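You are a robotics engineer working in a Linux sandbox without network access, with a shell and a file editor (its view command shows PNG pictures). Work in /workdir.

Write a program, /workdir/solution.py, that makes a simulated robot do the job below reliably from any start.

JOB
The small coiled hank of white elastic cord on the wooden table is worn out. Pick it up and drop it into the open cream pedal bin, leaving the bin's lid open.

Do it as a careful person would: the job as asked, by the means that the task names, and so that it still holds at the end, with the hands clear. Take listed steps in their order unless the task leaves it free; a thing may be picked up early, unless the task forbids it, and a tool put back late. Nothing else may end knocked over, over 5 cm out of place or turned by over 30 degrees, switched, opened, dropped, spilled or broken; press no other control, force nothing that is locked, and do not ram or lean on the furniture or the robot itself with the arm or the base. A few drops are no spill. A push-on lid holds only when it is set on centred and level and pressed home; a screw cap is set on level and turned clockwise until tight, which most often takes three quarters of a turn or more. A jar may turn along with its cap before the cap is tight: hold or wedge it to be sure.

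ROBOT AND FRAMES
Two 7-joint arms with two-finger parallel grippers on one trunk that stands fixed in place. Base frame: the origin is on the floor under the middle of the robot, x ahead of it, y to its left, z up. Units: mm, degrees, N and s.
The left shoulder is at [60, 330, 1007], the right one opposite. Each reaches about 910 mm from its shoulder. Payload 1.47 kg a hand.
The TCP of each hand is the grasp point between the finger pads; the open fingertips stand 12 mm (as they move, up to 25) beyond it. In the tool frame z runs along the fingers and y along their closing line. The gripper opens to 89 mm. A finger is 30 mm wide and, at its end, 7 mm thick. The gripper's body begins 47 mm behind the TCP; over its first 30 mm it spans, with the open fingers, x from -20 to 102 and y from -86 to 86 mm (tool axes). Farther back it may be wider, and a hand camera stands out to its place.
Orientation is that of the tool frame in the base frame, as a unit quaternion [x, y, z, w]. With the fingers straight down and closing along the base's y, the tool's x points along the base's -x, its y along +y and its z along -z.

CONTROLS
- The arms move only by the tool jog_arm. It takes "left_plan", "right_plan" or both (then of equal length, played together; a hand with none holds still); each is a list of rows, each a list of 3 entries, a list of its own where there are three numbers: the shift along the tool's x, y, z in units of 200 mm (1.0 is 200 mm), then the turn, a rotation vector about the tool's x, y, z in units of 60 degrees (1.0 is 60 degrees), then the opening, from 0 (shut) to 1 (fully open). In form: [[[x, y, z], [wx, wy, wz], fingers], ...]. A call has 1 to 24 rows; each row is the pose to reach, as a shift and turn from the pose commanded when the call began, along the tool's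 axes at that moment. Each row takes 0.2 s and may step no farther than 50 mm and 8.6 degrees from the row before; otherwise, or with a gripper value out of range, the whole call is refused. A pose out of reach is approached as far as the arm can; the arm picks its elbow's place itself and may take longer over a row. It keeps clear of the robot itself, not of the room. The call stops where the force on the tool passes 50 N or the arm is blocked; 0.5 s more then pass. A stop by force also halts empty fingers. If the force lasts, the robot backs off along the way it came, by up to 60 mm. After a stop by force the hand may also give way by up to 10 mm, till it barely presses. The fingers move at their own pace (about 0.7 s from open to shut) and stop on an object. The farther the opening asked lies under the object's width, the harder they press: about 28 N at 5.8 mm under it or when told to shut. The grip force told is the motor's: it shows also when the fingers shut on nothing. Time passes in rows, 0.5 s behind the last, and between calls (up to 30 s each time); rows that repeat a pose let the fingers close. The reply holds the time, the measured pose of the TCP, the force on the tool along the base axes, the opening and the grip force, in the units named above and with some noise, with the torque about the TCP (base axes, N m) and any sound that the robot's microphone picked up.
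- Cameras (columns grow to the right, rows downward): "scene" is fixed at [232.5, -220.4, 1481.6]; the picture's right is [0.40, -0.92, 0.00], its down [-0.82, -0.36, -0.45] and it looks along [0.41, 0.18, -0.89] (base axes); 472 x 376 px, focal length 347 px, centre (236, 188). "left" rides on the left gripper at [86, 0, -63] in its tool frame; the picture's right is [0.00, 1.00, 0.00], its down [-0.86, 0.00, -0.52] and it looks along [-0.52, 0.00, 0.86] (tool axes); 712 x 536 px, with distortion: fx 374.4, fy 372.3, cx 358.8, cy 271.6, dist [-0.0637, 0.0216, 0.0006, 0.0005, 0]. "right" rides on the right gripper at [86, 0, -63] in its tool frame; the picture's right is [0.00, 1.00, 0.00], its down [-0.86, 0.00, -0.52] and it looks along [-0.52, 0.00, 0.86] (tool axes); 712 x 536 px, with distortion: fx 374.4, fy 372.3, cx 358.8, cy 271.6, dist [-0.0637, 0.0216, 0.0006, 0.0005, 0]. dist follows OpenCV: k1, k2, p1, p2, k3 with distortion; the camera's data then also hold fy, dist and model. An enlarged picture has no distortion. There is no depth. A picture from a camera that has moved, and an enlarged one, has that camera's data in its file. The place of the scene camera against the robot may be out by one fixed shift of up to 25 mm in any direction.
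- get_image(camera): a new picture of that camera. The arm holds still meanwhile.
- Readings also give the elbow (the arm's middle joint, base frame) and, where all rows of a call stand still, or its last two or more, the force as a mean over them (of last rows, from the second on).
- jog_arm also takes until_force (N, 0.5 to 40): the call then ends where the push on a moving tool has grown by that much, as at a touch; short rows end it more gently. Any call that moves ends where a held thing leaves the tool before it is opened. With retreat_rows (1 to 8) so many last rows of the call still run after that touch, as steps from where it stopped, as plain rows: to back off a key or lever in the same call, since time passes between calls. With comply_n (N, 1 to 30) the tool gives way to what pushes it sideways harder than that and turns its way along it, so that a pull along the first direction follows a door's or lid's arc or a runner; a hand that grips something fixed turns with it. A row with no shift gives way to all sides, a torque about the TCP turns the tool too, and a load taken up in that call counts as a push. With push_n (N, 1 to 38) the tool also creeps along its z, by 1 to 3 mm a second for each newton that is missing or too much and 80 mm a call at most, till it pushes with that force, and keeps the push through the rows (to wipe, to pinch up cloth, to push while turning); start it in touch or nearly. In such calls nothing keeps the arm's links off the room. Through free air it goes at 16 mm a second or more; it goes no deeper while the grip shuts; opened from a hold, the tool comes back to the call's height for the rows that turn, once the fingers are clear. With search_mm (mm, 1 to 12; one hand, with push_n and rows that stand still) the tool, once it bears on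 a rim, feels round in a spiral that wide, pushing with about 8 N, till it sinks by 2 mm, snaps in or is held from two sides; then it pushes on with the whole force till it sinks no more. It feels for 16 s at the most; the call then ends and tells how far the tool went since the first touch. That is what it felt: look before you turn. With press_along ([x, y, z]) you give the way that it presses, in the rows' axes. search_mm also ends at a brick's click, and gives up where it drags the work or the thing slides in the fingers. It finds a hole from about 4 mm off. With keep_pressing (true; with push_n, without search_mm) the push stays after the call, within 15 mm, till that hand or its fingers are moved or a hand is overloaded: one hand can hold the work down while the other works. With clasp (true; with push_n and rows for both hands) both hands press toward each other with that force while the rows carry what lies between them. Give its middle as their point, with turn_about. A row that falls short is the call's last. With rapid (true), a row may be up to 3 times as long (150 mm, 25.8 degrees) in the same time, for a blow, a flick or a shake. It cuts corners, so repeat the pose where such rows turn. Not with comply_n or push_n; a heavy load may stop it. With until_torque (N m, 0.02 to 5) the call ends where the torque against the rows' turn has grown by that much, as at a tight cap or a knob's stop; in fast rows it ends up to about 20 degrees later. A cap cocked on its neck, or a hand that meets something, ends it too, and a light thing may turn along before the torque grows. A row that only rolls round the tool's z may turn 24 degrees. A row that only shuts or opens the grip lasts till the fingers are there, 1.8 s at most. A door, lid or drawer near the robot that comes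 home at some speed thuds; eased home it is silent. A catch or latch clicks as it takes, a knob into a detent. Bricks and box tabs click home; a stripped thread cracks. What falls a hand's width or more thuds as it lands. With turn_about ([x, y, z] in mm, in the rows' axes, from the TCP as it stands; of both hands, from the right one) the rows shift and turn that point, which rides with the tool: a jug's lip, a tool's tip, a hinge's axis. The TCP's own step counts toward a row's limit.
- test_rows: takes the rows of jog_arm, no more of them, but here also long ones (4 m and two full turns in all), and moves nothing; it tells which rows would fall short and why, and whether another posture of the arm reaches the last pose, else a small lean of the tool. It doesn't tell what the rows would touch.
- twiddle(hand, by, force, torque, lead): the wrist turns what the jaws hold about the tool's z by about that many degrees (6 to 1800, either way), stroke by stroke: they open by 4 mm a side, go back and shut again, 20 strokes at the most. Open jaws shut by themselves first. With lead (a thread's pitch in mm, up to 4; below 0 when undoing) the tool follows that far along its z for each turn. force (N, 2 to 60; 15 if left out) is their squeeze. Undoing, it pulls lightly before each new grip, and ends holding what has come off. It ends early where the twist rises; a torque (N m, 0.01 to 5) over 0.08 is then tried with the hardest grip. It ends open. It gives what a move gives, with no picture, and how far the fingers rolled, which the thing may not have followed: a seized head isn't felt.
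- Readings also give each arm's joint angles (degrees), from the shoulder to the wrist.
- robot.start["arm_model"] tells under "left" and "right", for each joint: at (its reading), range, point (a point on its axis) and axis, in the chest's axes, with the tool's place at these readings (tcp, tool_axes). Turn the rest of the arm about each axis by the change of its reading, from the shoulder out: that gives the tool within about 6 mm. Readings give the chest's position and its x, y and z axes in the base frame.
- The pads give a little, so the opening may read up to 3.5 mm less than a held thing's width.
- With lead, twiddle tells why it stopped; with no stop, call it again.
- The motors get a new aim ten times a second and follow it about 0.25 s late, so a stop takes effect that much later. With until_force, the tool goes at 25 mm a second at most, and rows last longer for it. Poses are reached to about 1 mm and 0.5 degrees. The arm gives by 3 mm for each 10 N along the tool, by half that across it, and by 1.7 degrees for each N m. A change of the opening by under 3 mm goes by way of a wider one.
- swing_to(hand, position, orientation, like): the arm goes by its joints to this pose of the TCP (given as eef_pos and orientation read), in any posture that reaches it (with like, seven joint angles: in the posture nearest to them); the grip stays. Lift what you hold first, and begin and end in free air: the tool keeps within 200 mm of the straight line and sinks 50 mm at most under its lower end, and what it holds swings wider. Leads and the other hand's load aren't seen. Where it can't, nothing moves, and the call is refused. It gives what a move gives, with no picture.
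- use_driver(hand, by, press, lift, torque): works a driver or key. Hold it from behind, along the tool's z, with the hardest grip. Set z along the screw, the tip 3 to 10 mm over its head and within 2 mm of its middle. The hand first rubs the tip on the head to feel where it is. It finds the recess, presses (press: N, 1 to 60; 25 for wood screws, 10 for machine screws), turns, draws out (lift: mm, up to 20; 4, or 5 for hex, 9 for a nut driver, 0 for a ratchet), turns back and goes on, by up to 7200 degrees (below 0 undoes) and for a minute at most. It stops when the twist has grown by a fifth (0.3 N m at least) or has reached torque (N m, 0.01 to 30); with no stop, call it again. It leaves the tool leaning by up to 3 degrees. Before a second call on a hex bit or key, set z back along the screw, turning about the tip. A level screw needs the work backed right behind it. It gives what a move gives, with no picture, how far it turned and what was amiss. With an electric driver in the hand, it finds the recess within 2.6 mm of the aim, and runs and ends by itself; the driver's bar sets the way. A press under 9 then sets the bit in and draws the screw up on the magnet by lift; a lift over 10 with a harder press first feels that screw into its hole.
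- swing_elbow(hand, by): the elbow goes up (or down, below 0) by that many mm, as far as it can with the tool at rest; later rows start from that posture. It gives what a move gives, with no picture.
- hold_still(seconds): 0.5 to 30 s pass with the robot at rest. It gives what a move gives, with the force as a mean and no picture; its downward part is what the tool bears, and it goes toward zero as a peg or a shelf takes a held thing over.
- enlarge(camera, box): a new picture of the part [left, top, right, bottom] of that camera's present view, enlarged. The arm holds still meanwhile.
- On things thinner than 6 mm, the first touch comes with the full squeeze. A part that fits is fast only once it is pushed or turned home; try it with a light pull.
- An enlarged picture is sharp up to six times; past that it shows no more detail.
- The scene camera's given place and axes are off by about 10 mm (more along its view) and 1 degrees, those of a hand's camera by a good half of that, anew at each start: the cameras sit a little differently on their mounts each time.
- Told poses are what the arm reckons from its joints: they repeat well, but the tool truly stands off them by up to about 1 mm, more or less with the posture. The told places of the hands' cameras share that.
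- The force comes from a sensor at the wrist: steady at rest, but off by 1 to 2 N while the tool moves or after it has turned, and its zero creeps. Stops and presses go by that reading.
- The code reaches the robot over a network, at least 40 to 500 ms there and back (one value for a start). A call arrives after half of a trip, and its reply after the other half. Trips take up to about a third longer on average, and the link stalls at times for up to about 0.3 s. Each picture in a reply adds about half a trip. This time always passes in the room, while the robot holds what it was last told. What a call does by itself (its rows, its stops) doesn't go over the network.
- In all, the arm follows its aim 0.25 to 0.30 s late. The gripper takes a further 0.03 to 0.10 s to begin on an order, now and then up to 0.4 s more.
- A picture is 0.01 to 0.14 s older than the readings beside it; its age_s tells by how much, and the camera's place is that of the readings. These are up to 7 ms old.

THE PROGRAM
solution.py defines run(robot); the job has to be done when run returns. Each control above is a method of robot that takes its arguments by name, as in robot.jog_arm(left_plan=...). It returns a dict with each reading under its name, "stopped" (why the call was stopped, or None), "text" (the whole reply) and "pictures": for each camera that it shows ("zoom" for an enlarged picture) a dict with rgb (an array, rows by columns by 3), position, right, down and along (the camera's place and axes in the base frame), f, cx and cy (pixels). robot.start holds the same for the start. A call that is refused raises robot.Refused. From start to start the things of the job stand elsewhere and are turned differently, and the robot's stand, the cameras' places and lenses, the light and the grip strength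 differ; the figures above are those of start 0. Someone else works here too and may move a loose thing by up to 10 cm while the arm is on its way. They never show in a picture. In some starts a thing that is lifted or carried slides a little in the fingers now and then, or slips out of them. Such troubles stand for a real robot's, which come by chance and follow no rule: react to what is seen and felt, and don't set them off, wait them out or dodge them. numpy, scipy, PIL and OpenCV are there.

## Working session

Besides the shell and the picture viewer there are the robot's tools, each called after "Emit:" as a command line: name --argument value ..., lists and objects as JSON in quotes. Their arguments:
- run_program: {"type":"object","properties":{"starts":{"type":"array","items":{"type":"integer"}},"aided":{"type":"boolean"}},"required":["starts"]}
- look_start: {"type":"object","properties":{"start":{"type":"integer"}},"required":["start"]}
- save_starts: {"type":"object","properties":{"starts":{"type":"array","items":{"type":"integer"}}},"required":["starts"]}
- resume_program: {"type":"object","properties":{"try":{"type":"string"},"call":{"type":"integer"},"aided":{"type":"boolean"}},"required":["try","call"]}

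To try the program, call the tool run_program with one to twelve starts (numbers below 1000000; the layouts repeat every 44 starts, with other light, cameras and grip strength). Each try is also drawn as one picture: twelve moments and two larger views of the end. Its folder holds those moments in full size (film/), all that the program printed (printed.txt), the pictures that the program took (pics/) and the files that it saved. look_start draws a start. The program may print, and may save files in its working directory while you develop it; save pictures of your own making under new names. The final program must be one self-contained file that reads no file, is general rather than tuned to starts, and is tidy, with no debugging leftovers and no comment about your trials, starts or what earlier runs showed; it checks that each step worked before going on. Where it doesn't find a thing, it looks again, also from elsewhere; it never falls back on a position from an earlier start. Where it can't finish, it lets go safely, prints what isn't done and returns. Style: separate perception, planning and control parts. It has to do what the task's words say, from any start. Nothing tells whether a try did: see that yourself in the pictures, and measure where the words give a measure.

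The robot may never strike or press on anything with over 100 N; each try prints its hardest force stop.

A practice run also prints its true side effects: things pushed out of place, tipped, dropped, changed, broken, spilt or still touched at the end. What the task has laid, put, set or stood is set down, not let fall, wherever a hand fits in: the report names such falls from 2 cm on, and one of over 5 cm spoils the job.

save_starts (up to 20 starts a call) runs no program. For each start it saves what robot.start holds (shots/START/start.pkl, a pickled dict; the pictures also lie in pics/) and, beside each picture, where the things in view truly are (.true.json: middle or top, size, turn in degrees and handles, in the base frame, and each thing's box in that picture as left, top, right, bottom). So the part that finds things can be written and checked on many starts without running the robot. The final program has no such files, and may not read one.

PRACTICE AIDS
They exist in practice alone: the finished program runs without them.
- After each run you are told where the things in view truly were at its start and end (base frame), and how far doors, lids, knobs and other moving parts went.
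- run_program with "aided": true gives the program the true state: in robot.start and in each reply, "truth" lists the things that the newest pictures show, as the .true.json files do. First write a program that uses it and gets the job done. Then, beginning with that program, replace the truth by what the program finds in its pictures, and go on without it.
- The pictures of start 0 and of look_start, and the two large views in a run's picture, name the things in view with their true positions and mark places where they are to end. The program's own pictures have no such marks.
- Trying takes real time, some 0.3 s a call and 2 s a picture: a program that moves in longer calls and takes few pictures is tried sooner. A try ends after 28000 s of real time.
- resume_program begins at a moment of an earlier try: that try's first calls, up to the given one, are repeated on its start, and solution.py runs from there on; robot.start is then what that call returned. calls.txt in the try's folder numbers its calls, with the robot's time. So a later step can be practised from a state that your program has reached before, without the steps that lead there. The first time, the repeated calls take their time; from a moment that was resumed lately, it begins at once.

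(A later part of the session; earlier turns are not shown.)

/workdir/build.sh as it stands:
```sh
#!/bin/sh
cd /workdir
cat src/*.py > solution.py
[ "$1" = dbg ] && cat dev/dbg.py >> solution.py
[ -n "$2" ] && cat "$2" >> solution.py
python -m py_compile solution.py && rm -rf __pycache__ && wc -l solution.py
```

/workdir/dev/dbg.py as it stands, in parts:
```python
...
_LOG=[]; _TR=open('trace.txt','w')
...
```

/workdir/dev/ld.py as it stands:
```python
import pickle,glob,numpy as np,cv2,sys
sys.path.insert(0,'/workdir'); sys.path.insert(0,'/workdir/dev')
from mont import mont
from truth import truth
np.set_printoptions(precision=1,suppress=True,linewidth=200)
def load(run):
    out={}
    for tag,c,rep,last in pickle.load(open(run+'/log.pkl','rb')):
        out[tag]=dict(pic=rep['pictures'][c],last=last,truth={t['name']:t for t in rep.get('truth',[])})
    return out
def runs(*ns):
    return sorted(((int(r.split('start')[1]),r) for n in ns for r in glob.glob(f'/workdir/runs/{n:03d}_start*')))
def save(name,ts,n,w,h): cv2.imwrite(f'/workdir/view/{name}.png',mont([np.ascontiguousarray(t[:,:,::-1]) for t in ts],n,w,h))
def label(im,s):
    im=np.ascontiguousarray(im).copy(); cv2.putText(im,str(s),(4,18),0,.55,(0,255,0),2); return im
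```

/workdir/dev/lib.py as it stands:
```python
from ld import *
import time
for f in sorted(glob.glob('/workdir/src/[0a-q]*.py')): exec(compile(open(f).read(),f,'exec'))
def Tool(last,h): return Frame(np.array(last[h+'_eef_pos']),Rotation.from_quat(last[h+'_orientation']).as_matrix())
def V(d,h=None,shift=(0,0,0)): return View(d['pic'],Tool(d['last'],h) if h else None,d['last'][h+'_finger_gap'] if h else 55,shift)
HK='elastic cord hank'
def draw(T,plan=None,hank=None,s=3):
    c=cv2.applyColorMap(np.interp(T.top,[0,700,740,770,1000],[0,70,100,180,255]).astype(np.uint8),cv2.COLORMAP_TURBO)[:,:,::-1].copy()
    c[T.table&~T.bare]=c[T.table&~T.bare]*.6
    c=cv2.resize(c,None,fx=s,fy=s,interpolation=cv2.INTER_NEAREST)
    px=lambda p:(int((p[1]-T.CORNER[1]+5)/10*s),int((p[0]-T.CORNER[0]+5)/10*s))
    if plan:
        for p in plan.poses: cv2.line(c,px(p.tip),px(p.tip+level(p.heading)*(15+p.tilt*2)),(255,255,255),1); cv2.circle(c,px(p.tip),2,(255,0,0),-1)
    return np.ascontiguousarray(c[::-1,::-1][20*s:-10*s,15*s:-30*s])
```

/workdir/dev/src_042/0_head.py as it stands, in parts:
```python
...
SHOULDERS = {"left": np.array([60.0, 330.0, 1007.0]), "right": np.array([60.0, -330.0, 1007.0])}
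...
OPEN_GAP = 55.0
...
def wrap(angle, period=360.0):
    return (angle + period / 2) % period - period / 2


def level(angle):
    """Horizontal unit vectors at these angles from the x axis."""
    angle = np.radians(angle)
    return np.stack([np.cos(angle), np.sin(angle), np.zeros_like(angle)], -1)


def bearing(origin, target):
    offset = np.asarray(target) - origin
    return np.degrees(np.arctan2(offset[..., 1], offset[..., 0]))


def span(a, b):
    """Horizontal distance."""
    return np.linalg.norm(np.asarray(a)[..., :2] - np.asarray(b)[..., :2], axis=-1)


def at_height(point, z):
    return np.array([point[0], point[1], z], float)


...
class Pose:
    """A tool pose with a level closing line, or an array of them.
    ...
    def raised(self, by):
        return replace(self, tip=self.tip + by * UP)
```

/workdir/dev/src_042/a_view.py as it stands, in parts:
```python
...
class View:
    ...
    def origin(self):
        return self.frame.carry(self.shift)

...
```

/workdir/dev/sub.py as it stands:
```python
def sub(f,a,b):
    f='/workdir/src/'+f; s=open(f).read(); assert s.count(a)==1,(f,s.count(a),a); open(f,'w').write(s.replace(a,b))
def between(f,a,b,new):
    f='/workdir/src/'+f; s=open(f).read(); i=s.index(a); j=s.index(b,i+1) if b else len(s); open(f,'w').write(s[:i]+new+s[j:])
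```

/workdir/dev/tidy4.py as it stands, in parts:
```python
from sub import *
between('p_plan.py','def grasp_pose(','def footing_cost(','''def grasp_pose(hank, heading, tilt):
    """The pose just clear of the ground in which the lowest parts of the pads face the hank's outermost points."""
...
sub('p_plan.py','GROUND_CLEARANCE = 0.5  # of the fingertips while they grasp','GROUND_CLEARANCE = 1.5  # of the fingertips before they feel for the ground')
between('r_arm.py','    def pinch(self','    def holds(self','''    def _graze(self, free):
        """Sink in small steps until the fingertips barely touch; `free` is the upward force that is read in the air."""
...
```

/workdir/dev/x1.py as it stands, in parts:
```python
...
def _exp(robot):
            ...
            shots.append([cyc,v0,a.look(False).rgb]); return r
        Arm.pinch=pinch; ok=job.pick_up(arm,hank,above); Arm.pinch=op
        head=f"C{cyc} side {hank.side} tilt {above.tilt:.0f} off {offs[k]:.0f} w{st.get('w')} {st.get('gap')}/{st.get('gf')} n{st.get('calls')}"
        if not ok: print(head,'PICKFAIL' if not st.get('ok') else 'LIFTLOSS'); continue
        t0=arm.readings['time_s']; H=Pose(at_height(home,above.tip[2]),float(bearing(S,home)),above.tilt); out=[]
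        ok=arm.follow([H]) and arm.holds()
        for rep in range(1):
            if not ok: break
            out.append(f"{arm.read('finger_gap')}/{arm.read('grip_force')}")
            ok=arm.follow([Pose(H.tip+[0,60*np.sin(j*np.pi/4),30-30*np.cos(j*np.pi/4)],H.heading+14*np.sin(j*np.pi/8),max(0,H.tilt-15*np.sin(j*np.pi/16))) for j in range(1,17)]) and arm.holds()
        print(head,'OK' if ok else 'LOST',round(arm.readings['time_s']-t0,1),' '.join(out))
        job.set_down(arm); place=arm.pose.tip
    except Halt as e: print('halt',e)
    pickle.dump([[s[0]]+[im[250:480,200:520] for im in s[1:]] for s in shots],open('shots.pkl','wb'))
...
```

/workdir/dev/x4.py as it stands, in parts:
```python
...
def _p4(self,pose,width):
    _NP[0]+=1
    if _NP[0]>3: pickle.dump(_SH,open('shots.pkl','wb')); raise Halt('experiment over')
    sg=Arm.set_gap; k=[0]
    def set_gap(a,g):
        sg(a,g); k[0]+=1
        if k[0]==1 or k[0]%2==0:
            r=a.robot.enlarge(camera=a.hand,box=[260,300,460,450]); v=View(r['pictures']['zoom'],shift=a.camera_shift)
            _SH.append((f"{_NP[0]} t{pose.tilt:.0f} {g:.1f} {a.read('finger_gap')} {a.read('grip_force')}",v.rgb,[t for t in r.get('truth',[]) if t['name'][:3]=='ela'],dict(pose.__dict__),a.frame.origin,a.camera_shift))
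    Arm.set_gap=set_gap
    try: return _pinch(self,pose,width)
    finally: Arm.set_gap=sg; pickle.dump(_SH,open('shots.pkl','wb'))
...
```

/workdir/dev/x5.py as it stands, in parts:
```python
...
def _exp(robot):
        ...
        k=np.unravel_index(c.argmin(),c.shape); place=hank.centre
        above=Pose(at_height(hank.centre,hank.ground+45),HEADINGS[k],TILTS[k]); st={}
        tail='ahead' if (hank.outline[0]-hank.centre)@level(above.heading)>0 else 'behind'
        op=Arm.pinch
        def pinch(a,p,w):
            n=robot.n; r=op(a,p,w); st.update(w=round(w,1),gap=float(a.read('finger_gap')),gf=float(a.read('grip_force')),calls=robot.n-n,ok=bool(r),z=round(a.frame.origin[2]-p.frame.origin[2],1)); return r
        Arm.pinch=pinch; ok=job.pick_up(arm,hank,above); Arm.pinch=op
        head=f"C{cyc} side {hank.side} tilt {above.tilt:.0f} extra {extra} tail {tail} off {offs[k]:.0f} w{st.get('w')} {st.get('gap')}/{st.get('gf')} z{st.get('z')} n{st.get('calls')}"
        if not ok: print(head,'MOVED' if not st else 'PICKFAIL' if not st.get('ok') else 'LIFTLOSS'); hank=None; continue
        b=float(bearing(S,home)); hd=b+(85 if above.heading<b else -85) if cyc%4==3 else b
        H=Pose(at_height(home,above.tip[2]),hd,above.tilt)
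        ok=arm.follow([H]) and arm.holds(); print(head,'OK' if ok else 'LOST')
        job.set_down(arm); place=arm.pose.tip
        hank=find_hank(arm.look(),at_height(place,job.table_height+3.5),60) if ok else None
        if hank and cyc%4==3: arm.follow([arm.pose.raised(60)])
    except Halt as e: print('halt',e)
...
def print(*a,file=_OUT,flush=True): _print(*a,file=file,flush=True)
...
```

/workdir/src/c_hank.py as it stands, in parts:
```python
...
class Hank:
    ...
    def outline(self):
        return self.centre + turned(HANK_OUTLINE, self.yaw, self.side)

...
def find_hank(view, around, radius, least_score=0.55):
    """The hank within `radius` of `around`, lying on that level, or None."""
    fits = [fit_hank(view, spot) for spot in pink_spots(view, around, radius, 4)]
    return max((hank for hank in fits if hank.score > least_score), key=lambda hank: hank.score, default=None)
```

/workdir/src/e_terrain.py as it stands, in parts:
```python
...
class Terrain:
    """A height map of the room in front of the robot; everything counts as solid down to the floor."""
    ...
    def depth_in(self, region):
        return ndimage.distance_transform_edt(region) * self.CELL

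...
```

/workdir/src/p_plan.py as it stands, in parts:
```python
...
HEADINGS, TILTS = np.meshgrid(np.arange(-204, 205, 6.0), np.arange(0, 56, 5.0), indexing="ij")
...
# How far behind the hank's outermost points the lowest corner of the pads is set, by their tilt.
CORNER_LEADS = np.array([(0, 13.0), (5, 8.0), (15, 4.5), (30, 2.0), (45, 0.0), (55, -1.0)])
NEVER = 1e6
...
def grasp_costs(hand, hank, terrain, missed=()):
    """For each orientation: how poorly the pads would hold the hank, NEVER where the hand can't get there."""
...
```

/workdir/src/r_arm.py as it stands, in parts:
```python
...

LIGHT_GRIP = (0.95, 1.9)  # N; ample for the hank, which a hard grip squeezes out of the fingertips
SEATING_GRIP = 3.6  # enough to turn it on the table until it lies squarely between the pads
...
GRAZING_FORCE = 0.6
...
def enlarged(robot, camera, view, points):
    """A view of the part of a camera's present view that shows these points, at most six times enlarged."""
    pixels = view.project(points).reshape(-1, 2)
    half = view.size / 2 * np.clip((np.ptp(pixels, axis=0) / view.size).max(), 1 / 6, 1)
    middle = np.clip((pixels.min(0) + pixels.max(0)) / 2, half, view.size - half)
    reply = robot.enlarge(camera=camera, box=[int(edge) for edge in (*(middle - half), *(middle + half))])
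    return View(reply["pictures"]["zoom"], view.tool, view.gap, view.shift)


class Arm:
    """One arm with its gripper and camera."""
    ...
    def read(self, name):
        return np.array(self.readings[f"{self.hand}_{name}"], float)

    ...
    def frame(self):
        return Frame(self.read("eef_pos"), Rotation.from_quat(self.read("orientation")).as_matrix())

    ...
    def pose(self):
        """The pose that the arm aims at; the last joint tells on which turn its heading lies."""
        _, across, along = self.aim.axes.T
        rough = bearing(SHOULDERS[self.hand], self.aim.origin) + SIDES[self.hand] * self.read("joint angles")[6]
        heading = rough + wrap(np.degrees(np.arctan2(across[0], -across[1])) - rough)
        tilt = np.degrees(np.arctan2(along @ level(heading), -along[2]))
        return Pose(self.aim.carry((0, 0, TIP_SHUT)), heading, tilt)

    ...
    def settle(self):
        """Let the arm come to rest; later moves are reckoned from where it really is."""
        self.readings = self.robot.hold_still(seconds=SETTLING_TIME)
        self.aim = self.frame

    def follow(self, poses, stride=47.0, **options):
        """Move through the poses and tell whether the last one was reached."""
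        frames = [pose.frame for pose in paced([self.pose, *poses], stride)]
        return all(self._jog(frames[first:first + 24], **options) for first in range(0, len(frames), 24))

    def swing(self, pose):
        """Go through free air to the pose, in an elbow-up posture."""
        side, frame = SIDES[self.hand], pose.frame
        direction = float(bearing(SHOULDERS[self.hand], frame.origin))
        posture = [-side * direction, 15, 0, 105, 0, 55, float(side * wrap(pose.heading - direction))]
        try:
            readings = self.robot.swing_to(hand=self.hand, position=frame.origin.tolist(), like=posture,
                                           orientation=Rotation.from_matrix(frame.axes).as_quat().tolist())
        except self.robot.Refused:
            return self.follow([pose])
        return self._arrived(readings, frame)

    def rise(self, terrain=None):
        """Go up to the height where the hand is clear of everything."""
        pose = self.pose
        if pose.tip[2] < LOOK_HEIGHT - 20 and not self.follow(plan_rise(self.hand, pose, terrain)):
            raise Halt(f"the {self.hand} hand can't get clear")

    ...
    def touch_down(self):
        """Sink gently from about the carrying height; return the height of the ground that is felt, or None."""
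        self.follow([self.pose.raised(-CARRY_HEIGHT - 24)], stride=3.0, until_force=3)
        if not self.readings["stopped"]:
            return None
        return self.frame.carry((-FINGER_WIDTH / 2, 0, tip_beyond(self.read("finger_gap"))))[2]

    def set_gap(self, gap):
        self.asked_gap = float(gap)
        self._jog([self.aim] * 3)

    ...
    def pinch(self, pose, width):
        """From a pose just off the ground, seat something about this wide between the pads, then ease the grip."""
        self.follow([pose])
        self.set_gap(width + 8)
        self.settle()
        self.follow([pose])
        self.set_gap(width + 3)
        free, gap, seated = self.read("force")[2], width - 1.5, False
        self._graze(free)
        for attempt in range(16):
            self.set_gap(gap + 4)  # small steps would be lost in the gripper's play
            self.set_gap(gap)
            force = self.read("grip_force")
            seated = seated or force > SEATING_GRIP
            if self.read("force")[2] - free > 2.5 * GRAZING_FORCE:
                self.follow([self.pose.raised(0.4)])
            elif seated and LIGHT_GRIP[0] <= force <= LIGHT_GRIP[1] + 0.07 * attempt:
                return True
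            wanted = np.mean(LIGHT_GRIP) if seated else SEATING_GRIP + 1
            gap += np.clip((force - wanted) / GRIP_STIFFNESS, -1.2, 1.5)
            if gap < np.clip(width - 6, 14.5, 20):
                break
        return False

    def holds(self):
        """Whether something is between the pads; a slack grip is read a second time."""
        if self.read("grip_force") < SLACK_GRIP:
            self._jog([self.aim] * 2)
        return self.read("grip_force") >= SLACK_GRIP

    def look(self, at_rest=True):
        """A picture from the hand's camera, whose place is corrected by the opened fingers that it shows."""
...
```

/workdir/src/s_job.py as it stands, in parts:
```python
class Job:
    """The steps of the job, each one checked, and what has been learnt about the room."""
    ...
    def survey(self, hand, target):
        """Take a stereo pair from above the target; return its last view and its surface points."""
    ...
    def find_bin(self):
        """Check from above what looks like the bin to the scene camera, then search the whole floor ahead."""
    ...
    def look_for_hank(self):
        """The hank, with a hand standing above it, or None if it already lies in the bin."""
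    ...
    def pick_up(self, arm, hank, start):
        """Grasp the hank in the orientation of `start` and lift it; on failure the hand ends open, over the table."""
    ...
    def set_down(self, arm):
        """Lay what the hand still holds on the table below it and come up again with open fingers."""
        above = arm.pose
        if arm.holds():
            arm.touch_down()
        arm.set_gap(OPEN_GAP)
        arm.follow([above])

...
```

```bash
cd /workdir && cat > dev/pz.py <<'E'
import sys,re
r=sys.argv[1]; want=[int(x) for x in sys.argv[2:]]; c=-1; o=[]
for l in open(f'/workdir/runs/{r}/trace.txt'):
    if l.startswith('pick_up('):
        c+=1; on=False
        if c in want: print(f'\n-- C{c}',end=' ')
    if c in want:
        if 'touch_down' in l and '->' in l and not on: on=True; print('touch',l.split()[-1],end=' | '); continue
        if l.startswith('pick_up ->'): on=None; c+=0; want.remove(c); continue
        m=re.search(r'(jog_arm|hold_still) \w+ n(\d+) \[[^,]*, [^,]*, ([^]]*)\] ask (\S+) gap (\S+) gf (\S+) F \[[^,]*, [^,]*, ([^]]*)\]',l)
        if m and on: print(f'z{float(m[3])-770:.1f} {m[4]}:{m[5]}:{m[6]} F{m[7]}',end=' | ')
print()
E
python dev/pz.py 047_start20 5 7 13 14; python dev/pz.py 047_start97 9 14 15; python dev/pz.py 047_start11 1 7 14
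```

```text
-- C5 touch 750.5 | z4.1 0.0:54.8:0.1 F0.5 | z8.0 55.0:54.8:0.0 F-0.4 | z7.9 33.0:32.7:0.1 F-0.1 | z7.9 0.0:32.7:0.2 F-0.2 | z9.0 33.0:32.7:0.1 F-0.3 | z9.1 28.0:28.1:0.0 F-0.2 | z9.1 28.0:28.1:0.1 F-0.1 | z8.5 28.0:28.1:0.2 F0.6 | z8.5 28.0:28.1:0.3 F0.1 | z8.5 27.5:28.1:0.0 F-0.2 | z9.0 23.5:24.8:1.5 F1.1 | z8.5 26.6:26.4:0.0 F-0.2 | z9.1 22.6:24.8:4.3 F0.9 | z9.1 27.5:27.1:0.3 F-0.2 | z9.0 23.5:24.8:3.1 F-0.1 | z9.1 28.0:28.4:0.1 F-0.3 | z9.1 24.0:24.4:0.3 F-0.2 | z9.1 27.6:27.7:0.1 F-0.3 | z9.0 23.6:24.8:2.4 F-0.1 | z9.1 27.9:28.4:0.0 F-0.1 | z9.0 23.9:24.4:0.4 F-0.1 | z9.1 27.6:27.7:0.1 F0.0 | z9.0 23.6:24.4:2.2 F0.0 | z53.3 23.6:24.4:1.6 F-0.2 | 
-- C7 touch 750.7 | z4.4 0.0:54.5:0.0 F1.0 | z8.1 55.0:54.5:0.0 F-0.1 | z8.3 33.8:33.7:0.1 F0.1 | z8.3 0.0:33.7:0.1 F0.2 | z9.6 33.8:33.7:0.1 F0.1 | z9.7 28.8:28.4:0.0 F0.4 | z9.5 28.8:28.4:0.2 F2.1 | z9.3 28.8:28.7:1.1 F2.1 | z9.2 28.8:28.7:0.4 F1.1 | z9.2 28.8:28.4:0.1 F0.5 | z9.2 28.3:28.4:0.1 F0.4 | z9.7 24.3:24.8:0.1 F1.0 | z9.5 27.1:27.7:0.1 F0.4 | z9.9 23.1:23.8:0.5 F1.6 | z9.6 25.9:25.7:0.1 F0.3 | z10.7 21.9:21.4:0.2 F2.5 | z10.7 21.9:21.4:0.1 F2.8 | z10.2 24.7:24.8:0.1 F0.2 | z11.2 20.7:21.1:1.5 F2.8 | z11.2 20.7:21.1:1.1 F3.0 | z10.8 55.0:55.1:0.1 F0.2 | z53.6 55.0:55.1:0.0 F0.4 | 
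-- C13 touch 750.5 | z5.1 0.0:54.8:0.0 F0.0 | z10.3 55.0:54.8:0.0 F-0.3 | z10.5 33.8:33.7:0.0 F-0.4 | z10.5 0.0:33.7:0.0 F-0.4 | z9.2 33.8:33.7:0.1 F-0.5 | z9.5 28.8:28.7:0.1 F-0.6 | z9.6 28.8:28.7:0.0 F-0.5 | z9.0 28.8:28.7:0.5 F0.6 | z9.0 28.8:28.7:0.1 F0.3 | z9.0 28.8:28.7:0.1 F-0.1 | z9.0 28.3:28.7:0.0 F-0.1 | z10.8 24.3:24.4:1.3 F1.0 | z10.8 24.3:24.4:0.9 F1.1 | z10.3 27.3:27.1:0.1 F-0.2 | z10.7 23.3:24.8:3.1 F0.9 | z10.1 26.8:27.1:0.1 F-0.3 | z12.5 22.8:22.4:0.0 F1.3 | z12.6 22.8:22.4:0.1 F0.1 | z13.5 25.6:25.1:0.0 F-0.2 | z13.5 21.6:21.1:0.0 F-0.1 | z13.5 24.4:24.4:0.0 F-0.2 | z13.5 20.4:20.5:0.1 F-0.1 | z13.5 55.0:55.1:0.0 F-0.2 | z53.9 55.0:55.1:0.0 F0.0 | 
-- C14 touch 750.5 | z5.1 0.0:55.1:0.2 F0.3 | z9.9 55.0:55.1:0.0 F-0.3 | z9.9 33.3:33.3:0.0 F-0.1 | z9.9 0.0:33.3:0.0 F-0.1 | z10.1 33.3:33.3:0.0 F0.1 | z9.6 28.3:28.4:0.1 F0.1 | z9.6 28.3:28.4:0.1 F0.0 | z8.8 28.3:28.4:0.1 F0.8 | z8.7 28.3:28.4:0.0 F-0.1 | z8.8 27.8:28.4:0.1 F0.0 | z9.9 23.8:24.4:2.3 F2.4 | z9.9 23.8:24.4:2.3 F2.5 | z9.5 27.1:27.1:0.1 F0.1 | z10.4 23.1:24.1:0.8 F2.0 | z10.4 23.1:24.1:1.5 F2.3 | z10.1 26.0:26.1:0.1 F0.0 | z11.1 22.0:22.8:1.4 F2.1 | z11.1 22.0:22.8:1.7 F2.4 | z10.1 25.0:25.1:0.1 F0.1 | z10.6 21.0:21.4:6.3 F1.7 | z10.2 21.0:21.4:1.3 F0.7 | z10.3 26.5:26.4:0.1 F0.2 | z10.4 22.5:22.4:0.2 F0.6 | z10.4 26.1:26.4:0.0 F0.5 | z10.4 22.1:22.4:0.2 F0.6 | z10.4 25.7:25.1:0.1 F0.6 | z10.5 21.7:21.1:0.1 F0.6 | z10.5 25.3:25.1:0.0 F0.3 | z10.6 21.3:21.1:0.0 F0.3 | z10.6 24.9:24.4:0.1 F0.3 | z10.7 20.9:20.5:0.3 F0.6 | z10.7 24.6:24.4:0.1 F0.4 | z10.7 20.6:20.5:0.0 F0.3 | z10.7 24.1:24.4:0.3 F0.1 | z10.7 20.1:20.5:0.0 F0.1 | z10.7 23.7:23.8:0.1 F0.3 | z10.7 19.7:19.5:0.0 F0.3 | z9.8 55.0:55.4:0.1 F0.0 | z55.1 55.0:55.4:0.1 F0.0 | 

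-- C9 touch 749.7 | z6.3 0.0:54.8:0.1 F0.7 | z10.1 55.0:54.8:0.0 F0.0 | z10.1 34.2:33.6:0.2 F-0.3 | z10.1 0.0:33.6:0.0 F-0.1 | z10.1 34.2:33.6:0.1 F-0.3 | z11.5 29.2:28.8:0.0 F0.0 | z10.2 29.2:28.8:0.0 F0.2 | z10.2 29.2:28.8:0.1 F0.1 | z9.4 29.2:28.8:0.0 F0.0 | z9.4 29.2:28.8:0.1 F-0.1 | z8.8 29.2:28.8:0.0 F1.1 | z8.9 29.2:28.8:0.0 F0.5 | z8.9 28.7:28.8:0.1 F0.4 | z9.0 24.7:25.2:0.5 F0.5 | z8.9 27.5:27.2:0.1 F0.2 | z9.0 23.5:25.2:4.6 F0.3 | z9.0 28.5:28.8:0.1 F0.2 | z9.0 24.5:25.2:1.3 F0.3 | z54.8 24.5:24.8:0.0 F-0.3 | z56.0 24.5:24.8:0.2 F0.0 | z56.0 55.0:54.8:0.0 F0.0 | z56.0 55.0:54.8:0.1 F0.0 | 
-- C14 touch 749.7 | z4.3 0.0:54.8:0.1 F0.3 | z8.5 55.0:54.8:0.2 F0.1 | z8.2 33.3:32.8:0.1 F0.1 | z8.2 0.0:32.8:0.1 F0.1 | z9.4 33.3:32.8:0.0 F0.0 | z9.4 28.3:28.0:0.2 F0.0 | z8.2 28.3:28.0:0.0 F0.1 | z8.3 28.3:28.0:0.1 F0.3 | z8.3 28.3:28.0:0.0 F0.1 | z7.4 28.3:28.0:0.1 F0.2 | z7.5 28.3:28.0:0.0 F0.0 | z7.2 28.3:28.0:0.1 F1.9 | z7.2 28.3:28.0:0.3 F1.0 | z7.2 28.3:28.0:0.0 F0.5 | z7.2 27.8:28.0:0.1 F0.4 | z7.4 23.8:24.4:0.9 F0.8 | z7.3 26.7:26.4:0.1 F0.2 | z7.4 22.7:24.4:4.5 F0.3 | z7.4 27.6:28.0:0.0 F0.0 | z7.4 23.6:24.4:1.1 F0.1 | z53.3 23.6:24.0:0.1 F0.2 | z54.5 23.6:24.0:0.2 F-0.2 | z54.6 55.0:55.2:0.1 F-0.3 | z54.6 55.0:55.2:0.0 F0.1 | 
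-- C15 touch 749.6 | z4.1 0.0:55.2:0.1 F0.3 | z8.7 55.0:55.2:0.1 F0.1 | z8.7 33.3:33.2:0.0 F0.4 | z8.7 0.0:33.2:0.1 F0.3 | z9.0 33.3:33.2:0.0 F0.1 | z8.9 28.3:28.0:0.2 F0.2 | z8.9 28.3:28.0:0.1 F0.0 | z7.9 28.3:28.0:0.1 F0.2 | z7.9 28.3:28.0:0.1 F0.2 | z7.0 28.3:28.0:0.1 F1.0 | z7.0 28.3:28.0:0.1 F1.1 | z7.0 28.3:28.0:0.0 F0.3 | z7.0 27.8:28.0:0.1 F0.1 | z7.8 23.8:24.4:0.3 F0.5 | z7.8 26.6:26.0:0.0 F0.2 | z7.9 22.6:24.0:3.9 F0.4 | z7.9 27.4:27.6:0.0 F0.4 | z7.9 23.4:24.0:1.1 F0.3 | z53.3 23.4:23.6:0.0 F0.2 | z53.3 23.4:23.6:0.1 F0.5 | z53.3 55.0:54.8:0.1 F0.1 | z53.3 55.0:54.8:0.0 F0.2 | 

-- C1 touch 749.8 | z6.5 0.0:54.8:0.2 F-0.2 | z10.3 55.0:54.8:0.0 F-0.2 | z10.3 32.9:32.8:0.1 F-0.3 | z10.3 0.0:32.8:0.0 F-0.4 | z10.8 32.9:32.8:0.0 F0.1 | z10.9 27.9:28.0:0.0 F-0.1 | z11.0 27.9:28.0:0.1 F0.0 | z9.8 27.9:28.0:0.1 F-0.1 | z9.8 27.9:28.0:0.0 F-0.2 | z9.1 27.9:28.0:0.0 F0.5 | z9.1 27.9:28.0:0.0 F0.5 | z9.0 27.9:28.0:0.4 F2.4 | z9.0 27.9:28.0:0.3 F2.4 | z9.1 27.9:28.0:0.0 F0.5 | z9.1 27.4:28.0:0.0 F0.2 | z9.2 23.4:22.8:0.2 F0.2 | z9.2 26.2:26.0:0.1 F-0.1 | z9.3 22.2:22.0:0.5 F0.1 | z9.2 25.0:24.8:0.1 F2.0 | z9.3 21.0:21.2:0.2 F0.7 | z9.2 23.8:24.0:0.1 F-0.2 | z9.3 19.8:20.4:1.2 F0.4 | z8.5 55.0:55.6:0.0 F0.0 | z55.2 55.0:55.6:0.0 F-0.1 | 
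-- C7 touch 749.9 | z3.6 0.0:55.2:0.1 F0.1 | z7.7 55.0:55.2:0.1 F0.0 | z7.7 34.2:34.0:0.1 F0.1 | z7.8 0.0:34.0:0.1 F0.2 | z7.6 34.2:34.0:0.0 F0.2 | z7.7 29.2:29.2:0.1 F0.3 | z7.7 29.2:29.2:0.1 F0.2 | z7.7 29.2:29.2:0.0 F0.2 | z6.6 29.2:29.2:0.0 F0.3 | z6.7 29.2:29.2:0.0 F0.3 | z6.3 29.2:29.2:0.1 F1.4 | z6.3 29.2:29.2:0.1 F0.5 | z6.3 28.7:29.2:0.1 F0.3 | z6.4 24.7:26.0:2.4 F0.1 | z6.5 28.0:28.4:0.0 F0.1 | z6.6 24.0:25.2:2.5 F0.2 | z6.6 27.4:27.6:0.1 F0.2 | z6.6 23.4:25.2:5.7 F0.2 | z6.6 28.7:28.8:0.1 F0.2 | z6.6 24.7:25.2:0.8 F0.3 | z6.6 28.5:28.0:0.0 F0.3 | z6.6 24.5:25.2:2.7 F0.4 | z6.6 28.9:28.8:0.1 F0.4 | z6.6 24.9:25.2:1.0 F0.5 | z53.5 24.9:25.2:0.7 F0.5 | 
-- C14 touch 749.6 | z4.2 0.0:55.2:0.5 F0.2 | z8.9 55.0:55.2:0.0 F0.1 | z8.9 34.2:34.0:0.2 F-0.1 | z8.9 0.0:34.0:0.0 F-0.1 | z8.9 34.2:34.0:0.1 F0.4 | z8.9 29.2:29.2:0.1 F0.1 | z8.1 29.2:29.2:0.1 F0.0 | z8.1 29.2:29.2:0.0 F-0.1 | z8.1 29.2:29.2:0.1 F0.1 | z7.2 29.2:29.2:0.1 F1.0 | z7.2 29.2:29.2:0.0 F1.0 | z7.2 29.2:29.2:0.0 F0.2 | z7.2 28.7:29.2:0.1 F0.0 | z7.4 24.7:24.8:1.7 F-0.3 | z7.4 27.8:28.0:0.2 F-0.3 | z7.5 23.8:24.8:2.5 F-0.1 | z7.4 27.2:26.8:0.0 F-0.2 | z7.5 23.2:24.8:4.3 F-0.1 | z7.4 28.1:28.4:0.0 F-0.1 | z7.5 24.1:24.8:0.9 F0.0 | z7.5 27.9:27.6:0.1 F-0.1 | z7.5 23.9:24.8:2.4 F-0.1 | z7.5 28.2:28.4:0.0 F-0.1 | z7.5 24.2:24.8:0.9 F0.0 | z7.5 28.0:27.6:0.1 F-0.1 | z7.5 24.0:24.8:2.7 F0.0 | z7.5 28.4:28.4:0.0 F-0.2 | z7.6 24.4:24.8:0.4 F0.0 | z7.6 28.1:27.6:0.0 F-0.1 | z7.6 24.1:24.8:2.1 F0.0 | z53.4 24.1:23.6:0.1 F-0.1 | z53.3 24.1:23.6:0.1 F0.0 | z53.3 55.0:54.8:0.1 F0.0 | z53.3 55.0:54.8:0.1 F-0.2 | 
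```

```bash
cd /workdir
cat > dev/tidy5.py <<'E'
from sub import *
sub('p_plan.py','[(0, 13.0), (5, 8.0), (15, 4.5), (30, 2.0), (45, 0.0), (55, -1.0)]','[(0, 12.0), (5, 7.0), (15, 3.5), (30, 1.5), (55, -1.0)]')
sub('r_arm.py','''        self.follow([pose])
        self.set_gap(width + 8)
        self.settle()
        self.follow([pose])
        self.set_gap(width + 3)
        free,''','''        self.follow([pose])
        self.settle()
        self.follow([pose])
        self.set_gap(width + 10)
        free,''')
sub('r_arm.py','LIGHT_GRIP = (0.95, 1.9)','LIGHT_GRIP = (1.4, 2.2)')
sub('r_arm.py','''            if self.read("force")[2] - free > 2.5 * GRAZING_FORCE:''','''            if self.read("force")[2] - free > 4 * GRAZING_FORCE:''')
E
python dev/tidy5.py
cat > dev/x6.py <<'E'

# ---- experiment: hold statistics by grip force
def _exp(robot):
    global LIGHT_GRIP
    job=Job(robot); _LOG.clear()
    for arm in job.arms.values(): arm.set_gap(OPEN_GAP); arm.rise()
    job.find_bin(); place=None; hand=None; home=None; S=SHOULDERS['left']; arm=job.arms['left']; hank=None
    try:
      for cyc,(tilt,grip) in enumerate(CASES):
        LIGHT_GRIP=grip
        if hank is None:
            job.hand,job.place=hand,place; hank=job.look_for_hank(); hand=job.hand
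            if place is not None: print('   moved',int(span(place,hank.centre)))
            T=job.terrain=Terrain(job.clouds.values(),job.bin,job.table_height)
            if hand!='left': job.survey('left',hank.centre); hand='left'
        _LOG.clear()
        if home is None:
            d=T.depth_in(T.bare).clip(0,110)-(span(T.cells,S)-620).clip(min=0)-1e3*~T.bare; home=T.cells.reshape(-1,3)[d.argmax()]; print('home',home,d.max())
        c=grasp_costs('left',hank,T)
        offs=wrap(hank.side*(HEADINGS+90-hank.yaw)-62,180)
        c=np.where(c<NEVER,np.abs(offs)+np.abs(TILTS-tilt)+np.abs(HEADINGS-bearing(S,hank.centre))/100,NEVER)
        k=np.unravel_index(c.argmin(),c.shape); place=hank.centre
        above=Pose(at_height(hank.centre,hank.ground+45),HEADINGS[k],TILTS[k]); st={}
        tail='ahead' if (hank.outline[0]-hank.centre)@level(above.heading)>0 else 'behind'
        op=Arm.pinch
        def pinch(a,p,w):
            n=robot.n; r=op(a,p,w); st.update(w=round(w,1),gap=float(a.read('finger_gap')),gf=float(a.read('grip_force')),calls=robot.n-n,ok=bool(r),z=round(a.frame.origin[2]-p.frame.origin[2],1)); return r
        Arm.pinch=pinch; ok=job.pick_up(arm,hank,above); Arm.pinch=op
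        head=f"C{cyc} s{hank.side} t{above.tilt:.0f} {tail} off {offs[k]:.0f} {st.get('gap')}/{st.get('gf')} z{st.get('z')} n{st.get('calls')}"
        if not ok: print(head,'MOVED' if not st else 'PICKFAIL' if not st.get('ok') else 'LIFTLOSS'); hank=None; continue
        t0=arm.readings['time_s']; H=Pose(at_height(home,above.tip[2]-15),float(bearing(S,home)),above.tilt); out=[]
        ok=arm.follow([H]) and arm.holds()
        for rep in range(6):
            if not ok: break
            out.append(f"{arm.read('grip_force')}")
            ok=arm.follow([Pose(H.tip+[0,45*np.sin(j*np.pi/4),10-10*np.cos(j*np.pi/4)],H.heading+14*np.sin(j*np.pi/8),H.tilt) for j in range(1,17)]) and arm.holds()
        print(head,'OK' if ok else 'LOST',round(arm.readings['time_s']-t0,1),' '.join(out))
        arm.follow([arm.pose.raised(15)]); job.set_down(arm); place=arm.pose.tip
        hank=find_hank(arm.look(),at_height(place,job.table_height+3.5),60) if ok else None
    except Halt as e: print('halt',e)
_run=_exp
_print=print; _OUT=open('res.txt','w')
def print(*a,file=_OUT,flush=True): _print(*a,file=file,flush=True)
CASES=[(t,g) for t in (0,5,0,10,0,5,0) for g in ((1.4,2.2),(3.0,4.5))]
E
./build.sh dbg dev/x6.py
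```

```text
1259 solution.py
```

Emit:
run_program --starts '[3,15,21,89]'

```text
start 3: the program ran to its end; ended at 965 s after 604 calls; force stops 0; side effects: none; picture: runs/048_start3/film.png
truly, at the start (base frame, mm): elastic cord hank middle [464.0, 632.0, 753.0], turned -26.0 degrees; pedal bin middle [581.0, -58.0, 172.0], turned 77.0 degrees; die press lever middle [584.0, 768.0, 881.0], turned to -0.0 degrees (shut 0.0, open 36.0)
truly, at the end (base frame, mm): elastic cord hank middle [346.0, 498.0, 752.0], turned -172.0 degrees; pedal bin middle [581.0, -58.0, 172.0], turned 77.0 degrees; tailor's chalk middle [338.0, 808.0, 753.0], turned -25.0 degrees; stiff felt square middle [629.0, 665.0, 751.0], turned -51.0 degrees; die press lever middle [584.0, 768.0, 881.0], turned to -0.0 degrees (shut 0.0, open 36.0); cotton square middle [736.0, 502.0, 763.0], its own corners [[590.0, 500.0, 764.0], [726.0, 362.0, 763.0], [868.0, 499.0, 763.0], [732.0, 637.0, 763.0]], 100% lying open; wool pressing mat middle [737.0, 508.0, 756.0], turned -45.0 degrees; stiff felt square middle [677.0, 713.0, 751.0], turned -42.0 degrees
truly, parts that move: die press lever turns from 0 (shut) to 36 (open) degrees: -0 at the start, -0 to -0 on the way, -0 at the end

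start 15: the program ran to its end; ended at 1117 s after 643 calls; force stops 0; side effects: none; picture: runs/048_start15/film.png
truly, at the start (base frame, mm): elastic cord hank middle [452.0, 266.0, 753.0], turned 1.0 degrees; pedal bin middle [531.0, -401.0, 172.0], turned 128.0 degrees; cotton square middle [675.0, 34.0, 763.0], its own corners [[571.0, 136.0, 764.0], [569.0, -58.0, 763.0], [767.0, -61.0, 763.0], [768.0, 133.0, 763.0]], 100% lying open; wool pressing mat middle [680.0, 38.0, 756.0], turned -90.0 degrees; stiff felt square middle [715.0, 225.0, 751.0], turned -96.0 degrees; die press lever middle [756.0, 330.0, 881.0], turned to -0.0 degrees (shut 0.0, open 36.0); stiff felt square middle [783.0, 225.0, 751.0], turned -87.0 degrees
truly, at the end (base frame, mm): elastic cord hank middle [427.0, 15.0, 753.0], turned 106.0 degrees; pedal bin middle [531.0, -401.0, 172.0], turned 128.0 degrees; cotton square middle [675.0, 34.0, 763.0], its own corners [[571.0, 136.0, 764.0], [569.0, -58.0, 763.0], [767.0, -61.0, 763.0], [768.0, 133.0, 763.0]], 100% lying open; wool pressing mat middle [680.0, 38.0, 756.0], turned -90.0 degrees; stiff felt square middle [715.0, 225.0, 751.0], turned -96.0 degrees
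truly, parts that move: die press lever turns from 0 (shut) to 36 (open) degrees: -0 at the start, -0 to -0 on the way, -0 at the end

start 21: the program ran to its end; ended at 969 s after 582 calls; force stops 0; side effects: none; picture: runs/048_start21/film.png
truly, at the start (base frame, mm): elastic cord hank middle [737.0, 348.0, 753.0], turned -48.0 degrees; pedal bin middle [433.0, -171.0, 172.0], turned -109.0 degrees
truly, at the end (base frame, mm): elastic cord hank middle [661.0, 476.0, 753.0], turned -99.0 degrees; pedal bin middle [433.0, -171.0, 172.0], turned -109.0 degrees; tailor's chalk middle [861.0, 582.0, 753.0], turned -70.0 degrees; die press lever middle [1006.0, 380.0, 881.0], turned to -0.0 degrees (shut 0.0, open 36.0); stiff felt square middle [965.0, 275.0, 751.0], turned -96.0 degrees; stiff felt square middle [1033.0, 275.0, 751.0], turned -87.0 degrees
truly, parts that move: die press lever turns from 0 (shut) to 36 (open) degrees: -0 at the start, -0 to -0 on the way, -0 at the end

start 89: the program ran to its end; ended at 940 s after 579 calls; force stops 0; side effects: none; picture: runs/048_start89/film.png
truly, at the start (base frame, mm): elastic cord hank middle [675.0, 309.0, 753.0], turned -128.0 degrees; pedal bin middle [340.0, -431.0, 172.0], turned 28.0 degrees; cotton square middle [775.0, 34.0, 763.0], its own corners [[671.0, 136.0, 764.0], [669.0, -58.0, 763.0], [867.0, -61.0, 763.0], [868.0, 133.0, 763.0]], 100% lying open; wool pressing mat middle [780.0, 38.0, 756.0], turned -90.0 degrees; stiff felt square middle [815.0, 225.0, 751.0], turned -96.0 degrees
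truly, at the end (base frame, mm): elastic cord hank middle [504.0, 207.0, 752.0], turned 94.0 degrees; pedal bin middle [340.0, -431.0, 172.0], turned 28.0 degrees; stiff felt square middle [815.0, 225.0, 751.0], turned -96.0 degrees; cotton square middle [775.0, 34.0, 763.0], its own corners [[671.0, 136.0, 764.0], [669.0, -58.0, 763.0], [867.0, -61.0, 763.0], [868.0, 133.0, 763.0]], 100% lying open; wool pressing mat middle [780.0, 38.0, 756.0], turned -90.0 degrees; die press lever middle [856.0, 330.0, 881.0], turned to -0.0 degrees (shut 0.0, open 36.0); tailor's chalk middle [711.0, 532.0, 753.0], turned -70.0 degrees; stiff felt square middle [883.0, 225.0, 751.0], turned -87.0 degrees
truly, parts that move: die press lever turns from 0 (shut) to 36 (open) degrees: -0 at the start, -0 to -0 on the way, -0 at the end
```

```bash
cd /workdir && for r in runs/048_*; do echo $r; cat $r/res.txt; done
```

```text
runs/048_start15
home [410.   40.  750.4] 110.0
C0 s1 t0 behind off 2 25.2/2.3 z-0.9 n18 OK 26.0 2.8 2.4 2.5 2.9 2.7 3.0
C1 s1 t0 behind off 2 25.7/4.4 z-1.7 n19 LOST 15.9 4.1 4.2 4.5 4.5
   moved 42
C2 s1 t5 behind off 2 25.2/1.4 z-2.0 n18 OK 25.4 0.6 0.6 1.0 1.2 1.3 0.5
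C3 s1 t5 behind off -2 25.7/4.2 z-1.7 n15 LOST 13.1 4.2 4.0 4.0
   moved 43
C4 s1 t0 behind off 0 25.7/2.1 z-1.5 n24 OK 25.2 1.8 2.0 2.2 2.0 1.8 2.2
C5 s1 t0 behind off -2 25.2/3.2 z-1.6 n27 LOST 4.6 3.3
   moved 64
C6 s1 t10 behind off -2 25.7/2.4 z-1.4 n22 OK 25.0 2.6 2.1 1.8 2.4 1.9 2.5
C7 s1 t10 behind off -2 24.5/4.2 z-1.1 n22 LOST 17.3 4.3 4.0 3.8 3.8
   moved 4
C8 s1 t0 behind off -2 25.9/2.3 z-1.4 n20 OK 25.5 2.4 2.5 2.4 2.5 1.8 1.9
C9 s1 t0 behind off -2 25.9/3.4 z-1.2 n20 LOST 10.3 3.2 3.3 2.9
   moved 22
C10 s1 t5 behind off 2 25.2/2.2 z-1.3 n20 OK 26.4 1.8 2.3 2.2 2.2 2.3 2.2
C11 s1 t5 behind off -2 25.2/3.0 z-1.3 n23 LOST 2.9 3.3
   moved 82
C12 s-1 t0 behind off -2 25.2/2.5 z-1.6 n30 OK 25.9 3.0 2.4 2.4 2.6 2.1 2.5
C13 s-1 t0 behind off 0 25.2/4.4 z-1.3 n29 LOST 9.9 5.3 4.7
runs/048_start21
home [670.  470.  746.7] 94.14059086724592
C0 s1 t0 behind off 2 None/None zNone nNone MOVED
   moved 62
C1 s1 t0 behind off 0 25.1/3.7 z-1.6 n17 LOST 2.6 
   moved 24
C2 s-1 t5 behind off 0 25.1/1.7 z-1.2 n15 OK 26.6 2.7 1.6 2.1 2.4 1.9 2.2
C3 s-1 t5 behind off -2 25.8/3.5 z-1.5 n15 OK 25.7 3.3 2.8 3.6 2.6 2.8 2.9
C4 s-1 t0 behind off -2 25.5/1.9 z-1.9 n20 LOST 10.0 1.7 2.4
   moved 6
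C5 s-1 t0 behind off 2 25.1/3.7 z-1.5 n20 LOST 3.3 
   moved 10
C6 s1 t10 ahead off -2 25.1/2.5 z-1.3 n25 OK 26.2 2.7 2.2 2.1 2.7 2.3 2.6
C7 s1 t10 ahead off 0 25.5/3.3 z-1.2 n20 LIFTLOSS
   moved 16
C8 s1 t0 ahead off 0 25.5/2.2 z-1.3 n24 OK 27.6 2.3 2.3 2.3 2.2 2.4 2.4
C9 s1 t0 ahead off 0 26.2/4.0 z-1.3 n25 LOST 3.6 3.6
   moved 14
C10 s-1 t5 behind off 0 25.1/2.2 z-1.5 n21 OK 26.7 2.5 2.2 2.1 2.5 2.3 2.1
C11 s-1 t5 behind off 2 25.8/4.1 z-1.7 n19 LOST 5.8 4.7
   moved 77
C12 s-1 t0 ahead off 2 25.1/1.7 z-1.3 n21 OK 27.0 1.7 2.3 2.3 2.4 2.4 2.3
C13 s-1 t0 ahead off -2 25.1/4.0 z-1.3 n28 LOST 10.2 3.7 3.4
runs/048_start3
home [350. 500. 748.] 110.0
C0 s1 t0 ahead off -2 None/None zNone nNone MOVED
   moved 68
C1 s1 t0 ahead off 2 25.3/3.7 z-1.7 n22 LOST 7.5 3.5
   moved 41
C2 s1 t0 ahead off 2 25.3/2.1 z-1.6 n19 OK 24.1 2.5 2.4 2.9 2.7 2.9 2.4
C3 s1 t5 ahead off -2 25.3/3.0 z-1.5 n19 LOST 7.9 2.8 3.4
   moved 22
C4 s1 t0 ahead off 0 25.3/1.6 z-1.3 n25 OK 24.1 2.2 2.6 2.8 2.4 2.3 2.3
C5 s1 t0 ahead off 0 25.3/3.2 z-1.4 n22 LOST 4.5 2.9
   moved 71
C6 s1 t10 ahead off 2 25.3/2.5 z-1.4 n25 OK 24.0 2.6 1.8 2.2 1.7 2.3 2.4
C7 s1 t5 ahead off 0 25.3/3.4 z-1.6 n19 LOST 4.0 2.6
   moved 50
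C8 s1 t0 ahead off 0 25.5/2.0 z-1.4 n22 LOST 2.0 
   moved 6
C9 s1 t0 ahead off -2 25.3/3.6 z-1.4 n20 LOST 20.2 4.0 3.4 3.0 2.4 2.0
   moved 97
C10 s-1 t5 ahead off 2 25.3/1.9 z-1.7 n25 OK 24.9 2.6 1.8 2.3 2.5 1.9 1.7
C11 s-1 t5 ahead off 2 25.3/3.4 z-1.0 n18 OK 23.9 3.8 3.7 3.8 3.4 3.6 3.3
C12 s-1 t0 ahead off 2 25.3/1.5 z-1.6 n20 OK 24.0 1.0 0.9 0.9 1.2 1.3 1.3
C13 s-1 t0 ahead off 2 25.3/4.3 z-1.6 n17 OK 24.4 4.0 4.5 4.4 3.3 3.5 3.9
runs/048_start89
home [500. 210. 751.] 110.0
C0 s1 t0 behind off 28 None/None zNone nNone MOVED
   moved 55
C1 s1 t45 ahead off 0 25.6/4.3 z-1.4 n15 LOST 12.5 4.1 3.8
   moved 17
C2 s-1 t5 behind off -2 25.3/2.0 z-1.2 n21 OK 25.6 2.2 2.3 2.2 2.1 1.7 1.8
C3 s-1 t5 behind off 0 25.3/3.3 z-1.4 n23 LOST 5.7 3.0
   moved 50
C4 s-1 t0 behind off 0 25.3/2.4 z-1.3 n21 OK 24.7 2.3 2.4 2.2 2.2 2.6 2.2
C5 s-1 t0 behind off -2 26.4/4.3 z-1.3 n18 LOST 2.2 
   moved 11
C6 s1 t10 behind off 0 25.3/2.3 z-1.5 n19 OK 26.2 2.2 3.0 2.0 2.5 2.4 2.7
C7 s1 t10 behind off -2 25.3/3.2 z-1.4 n21 LOST 5.7 2.2
   moved 35
C8 s1 t0 behind off -2 25.3/2.5 z-1.4 n28 OK 24.5 2.2 2.6 3.1 3.0 3.0 2.2
C9 s1 t0 behind off 2 25.3/4.3 z-1.9 n16 LOST 2.0 1.5
   moved 36
C10 s1 t5 behind off -2 24.8/2.4 z-1.2 n26 OK 25.1 1.9 2.4 2.8 2.2 2.6 2.6
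C11 s1 t5 behind off -2 25.3/4.3 z-1.3 n16 LOST 5.1 4.5
   moved 19
C12 s1 t0 behind off 2 25.3/2.3 z-1.5 n21 OK 24.8 2.8 2.9 3.0 3.1 2.6 2.8
C13 s1 t0 behind off 2 25.3/3.0 z-1.7 n16 LOST 9.1 3.2 2.9
```

```bash
cd /workdir
cat > dev/x7.py <<'E'

# ---- experiment: watch the hank in the fingers
_SH=[]
def _snap(arm,tag):
    r=arm.robot.enlarge(camera=arm.hand,box=[290,310,430,415]); f=arm.frame
    t=[t for t in r.get('truth',[]) if t['name'][:3]=='ela']
    loc=(np.array(t[0]['centre'])-f.origin)@f.axes if t else None
    _SH.append((tag,float(arm.readings['time_s']),r['pictures']['zoom']['rgb'][::2,::2],loc,float(arm.read('finger_gap')),float(arm.read('grip_force')))); _LOG.clear()
def _exp(robot):
    global LIGHT_GRIP
    job=Job(robot); _LOG.clear()
    for arm in job.arms.values(): arm.set_gap(OPEN_GAP); arm.rise()
    job.find_bin(); place=None; hand=None; home=None; S=SHOULDERS['left']; arm=job.arms['left']; hank=None
    cases=list(CASES)
    try:
      for cyc in range(len(CASES)+3):
        if not cases: break
        tilt,grip,turn,n=cases[0]
        if hank is None:
            job.hand,job.place=hand,place; hank=job.look_for_hank(); hand=job.hand
            if place is not None: print('   moved',(hank.centre-place)[:2])
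            T=job.terrain=Terrain(job.clouds.values(),job.bin,job.table_height)
            if hand!='left': job.survey('left',hank.centre); hand='left'
        if home is None:
            d=T.depth_in(T.bare).clip(0,110)-(span(T.cells,S)-620).clip(min=0)-1e3*~T.bare; home=T.cells.reshape(-1,3)[d.argmax()]; print('home',home,d.max())
        c=grasp_costs('left',hank,T)
        offs=wrap(hank.side*(HEADINGS+90-hank.yaw)-62,180)
        c=np.where(c<NEVER,np.abs(offs)+np.abs(TILTS-tilt)+np.abs(HEADINGS-bearing(S,hank.centre))/100,NEVER)
        k=np.unravel_index(c.argmin(),c.shape); place=hank.centre
        above=Pose(at_height(hank.centre,hank.ground+45),HEADINGS[k],TILTS[k])
        if not job.pick_up(arm,hank,above): print(cyc,'no pick'); hank=None; continue
        cases.pop(0)
        H=Pose(at_height(home,above.tip[2]),float(bearing(S,home)),above.tilt)
        ok=arm.follow([H]) and arm.holds()
        if ok and grip: arm.set_gap(arm.read('finger_gap')-grip)
        if ok and turn: ok=arm.follow([Pose(H.tip+[0,0,50],H.heading,turn)])
        t0=arm.readings['time_s']; P=arm.pose
        for rep in range(n):
            _snap(arm,f'C{cyc} g{grip} t{turn}')
            ok=ok and arm.holds()
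            if not ok: break
            ok=arm.follow([P.raised(8*(rep%2==0))],stride=2)
        print(f'C{cyc} grip {grip} turn {turn}','OK' if ok else 'LOST',round(arm.readings['time_s']-t0,1),arm.readings['stopped'])
        arm.follow([H]); job.set_down(arm); place=arm.pose.tip
        hank=find_hank(arm.look(),at_height(place,job.table_height+3.5),60) if ok else None
    except Halt as e: print('halt',e)
    finally: pickle.dump(_SH,open('shots.pkl','wb'))
_run=_exp
_print=print; _OUT=open('res.txt','w')
def print(*a,file=_OUT,flush=True): _print(*a,file=file,flush=True)
CASES=[(0,0,0,16),(0,2.5,0,12),(0,2.5,0,12),(0,2.5,0,12)]
E
./build.sh dbg dev/x7.py
cat > dev/t23.py <<'E'
from lib import *
S=pickle.load(open(sys.argv[1]+'/shots.pkl','rb')); prev=None; line=''
g=lambda im:cv2.GaussianBlur(im[40:200,110:250].mean(2).astype(np.float32),(0,0),1)
for s in S:
    if prev is None or prev[0]!=s[0]: line+=f'\n{s[0]}: '; d=''
    else:
        fl=cv2.calcOpticalFlowFarneback(g(prev[2]),g(s[2]),None,.5,4,21,5,7,1.5,0); m=g(prev[2])>np.percentile(g(prev[2]),75)
        d=f' d{np.median(np.linalg.norm(fl[m],axis=1)):.1f}'
    line+=f"[{s[1]:.0f}s {'' if s[3] is None else ','.join(f'{x:.0f}' for x in s[3])} {s[5]}{d}] "; prev=s
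print(line)
sel=[S[int(i)] for i in sys.argv[2:]]
if sel: save('a',[label(s[2],f'{s[0]} {s[1]:.0f} {s[5]}') for s in sel],4,356,268)
E
```

```text
1266 solution.py
```

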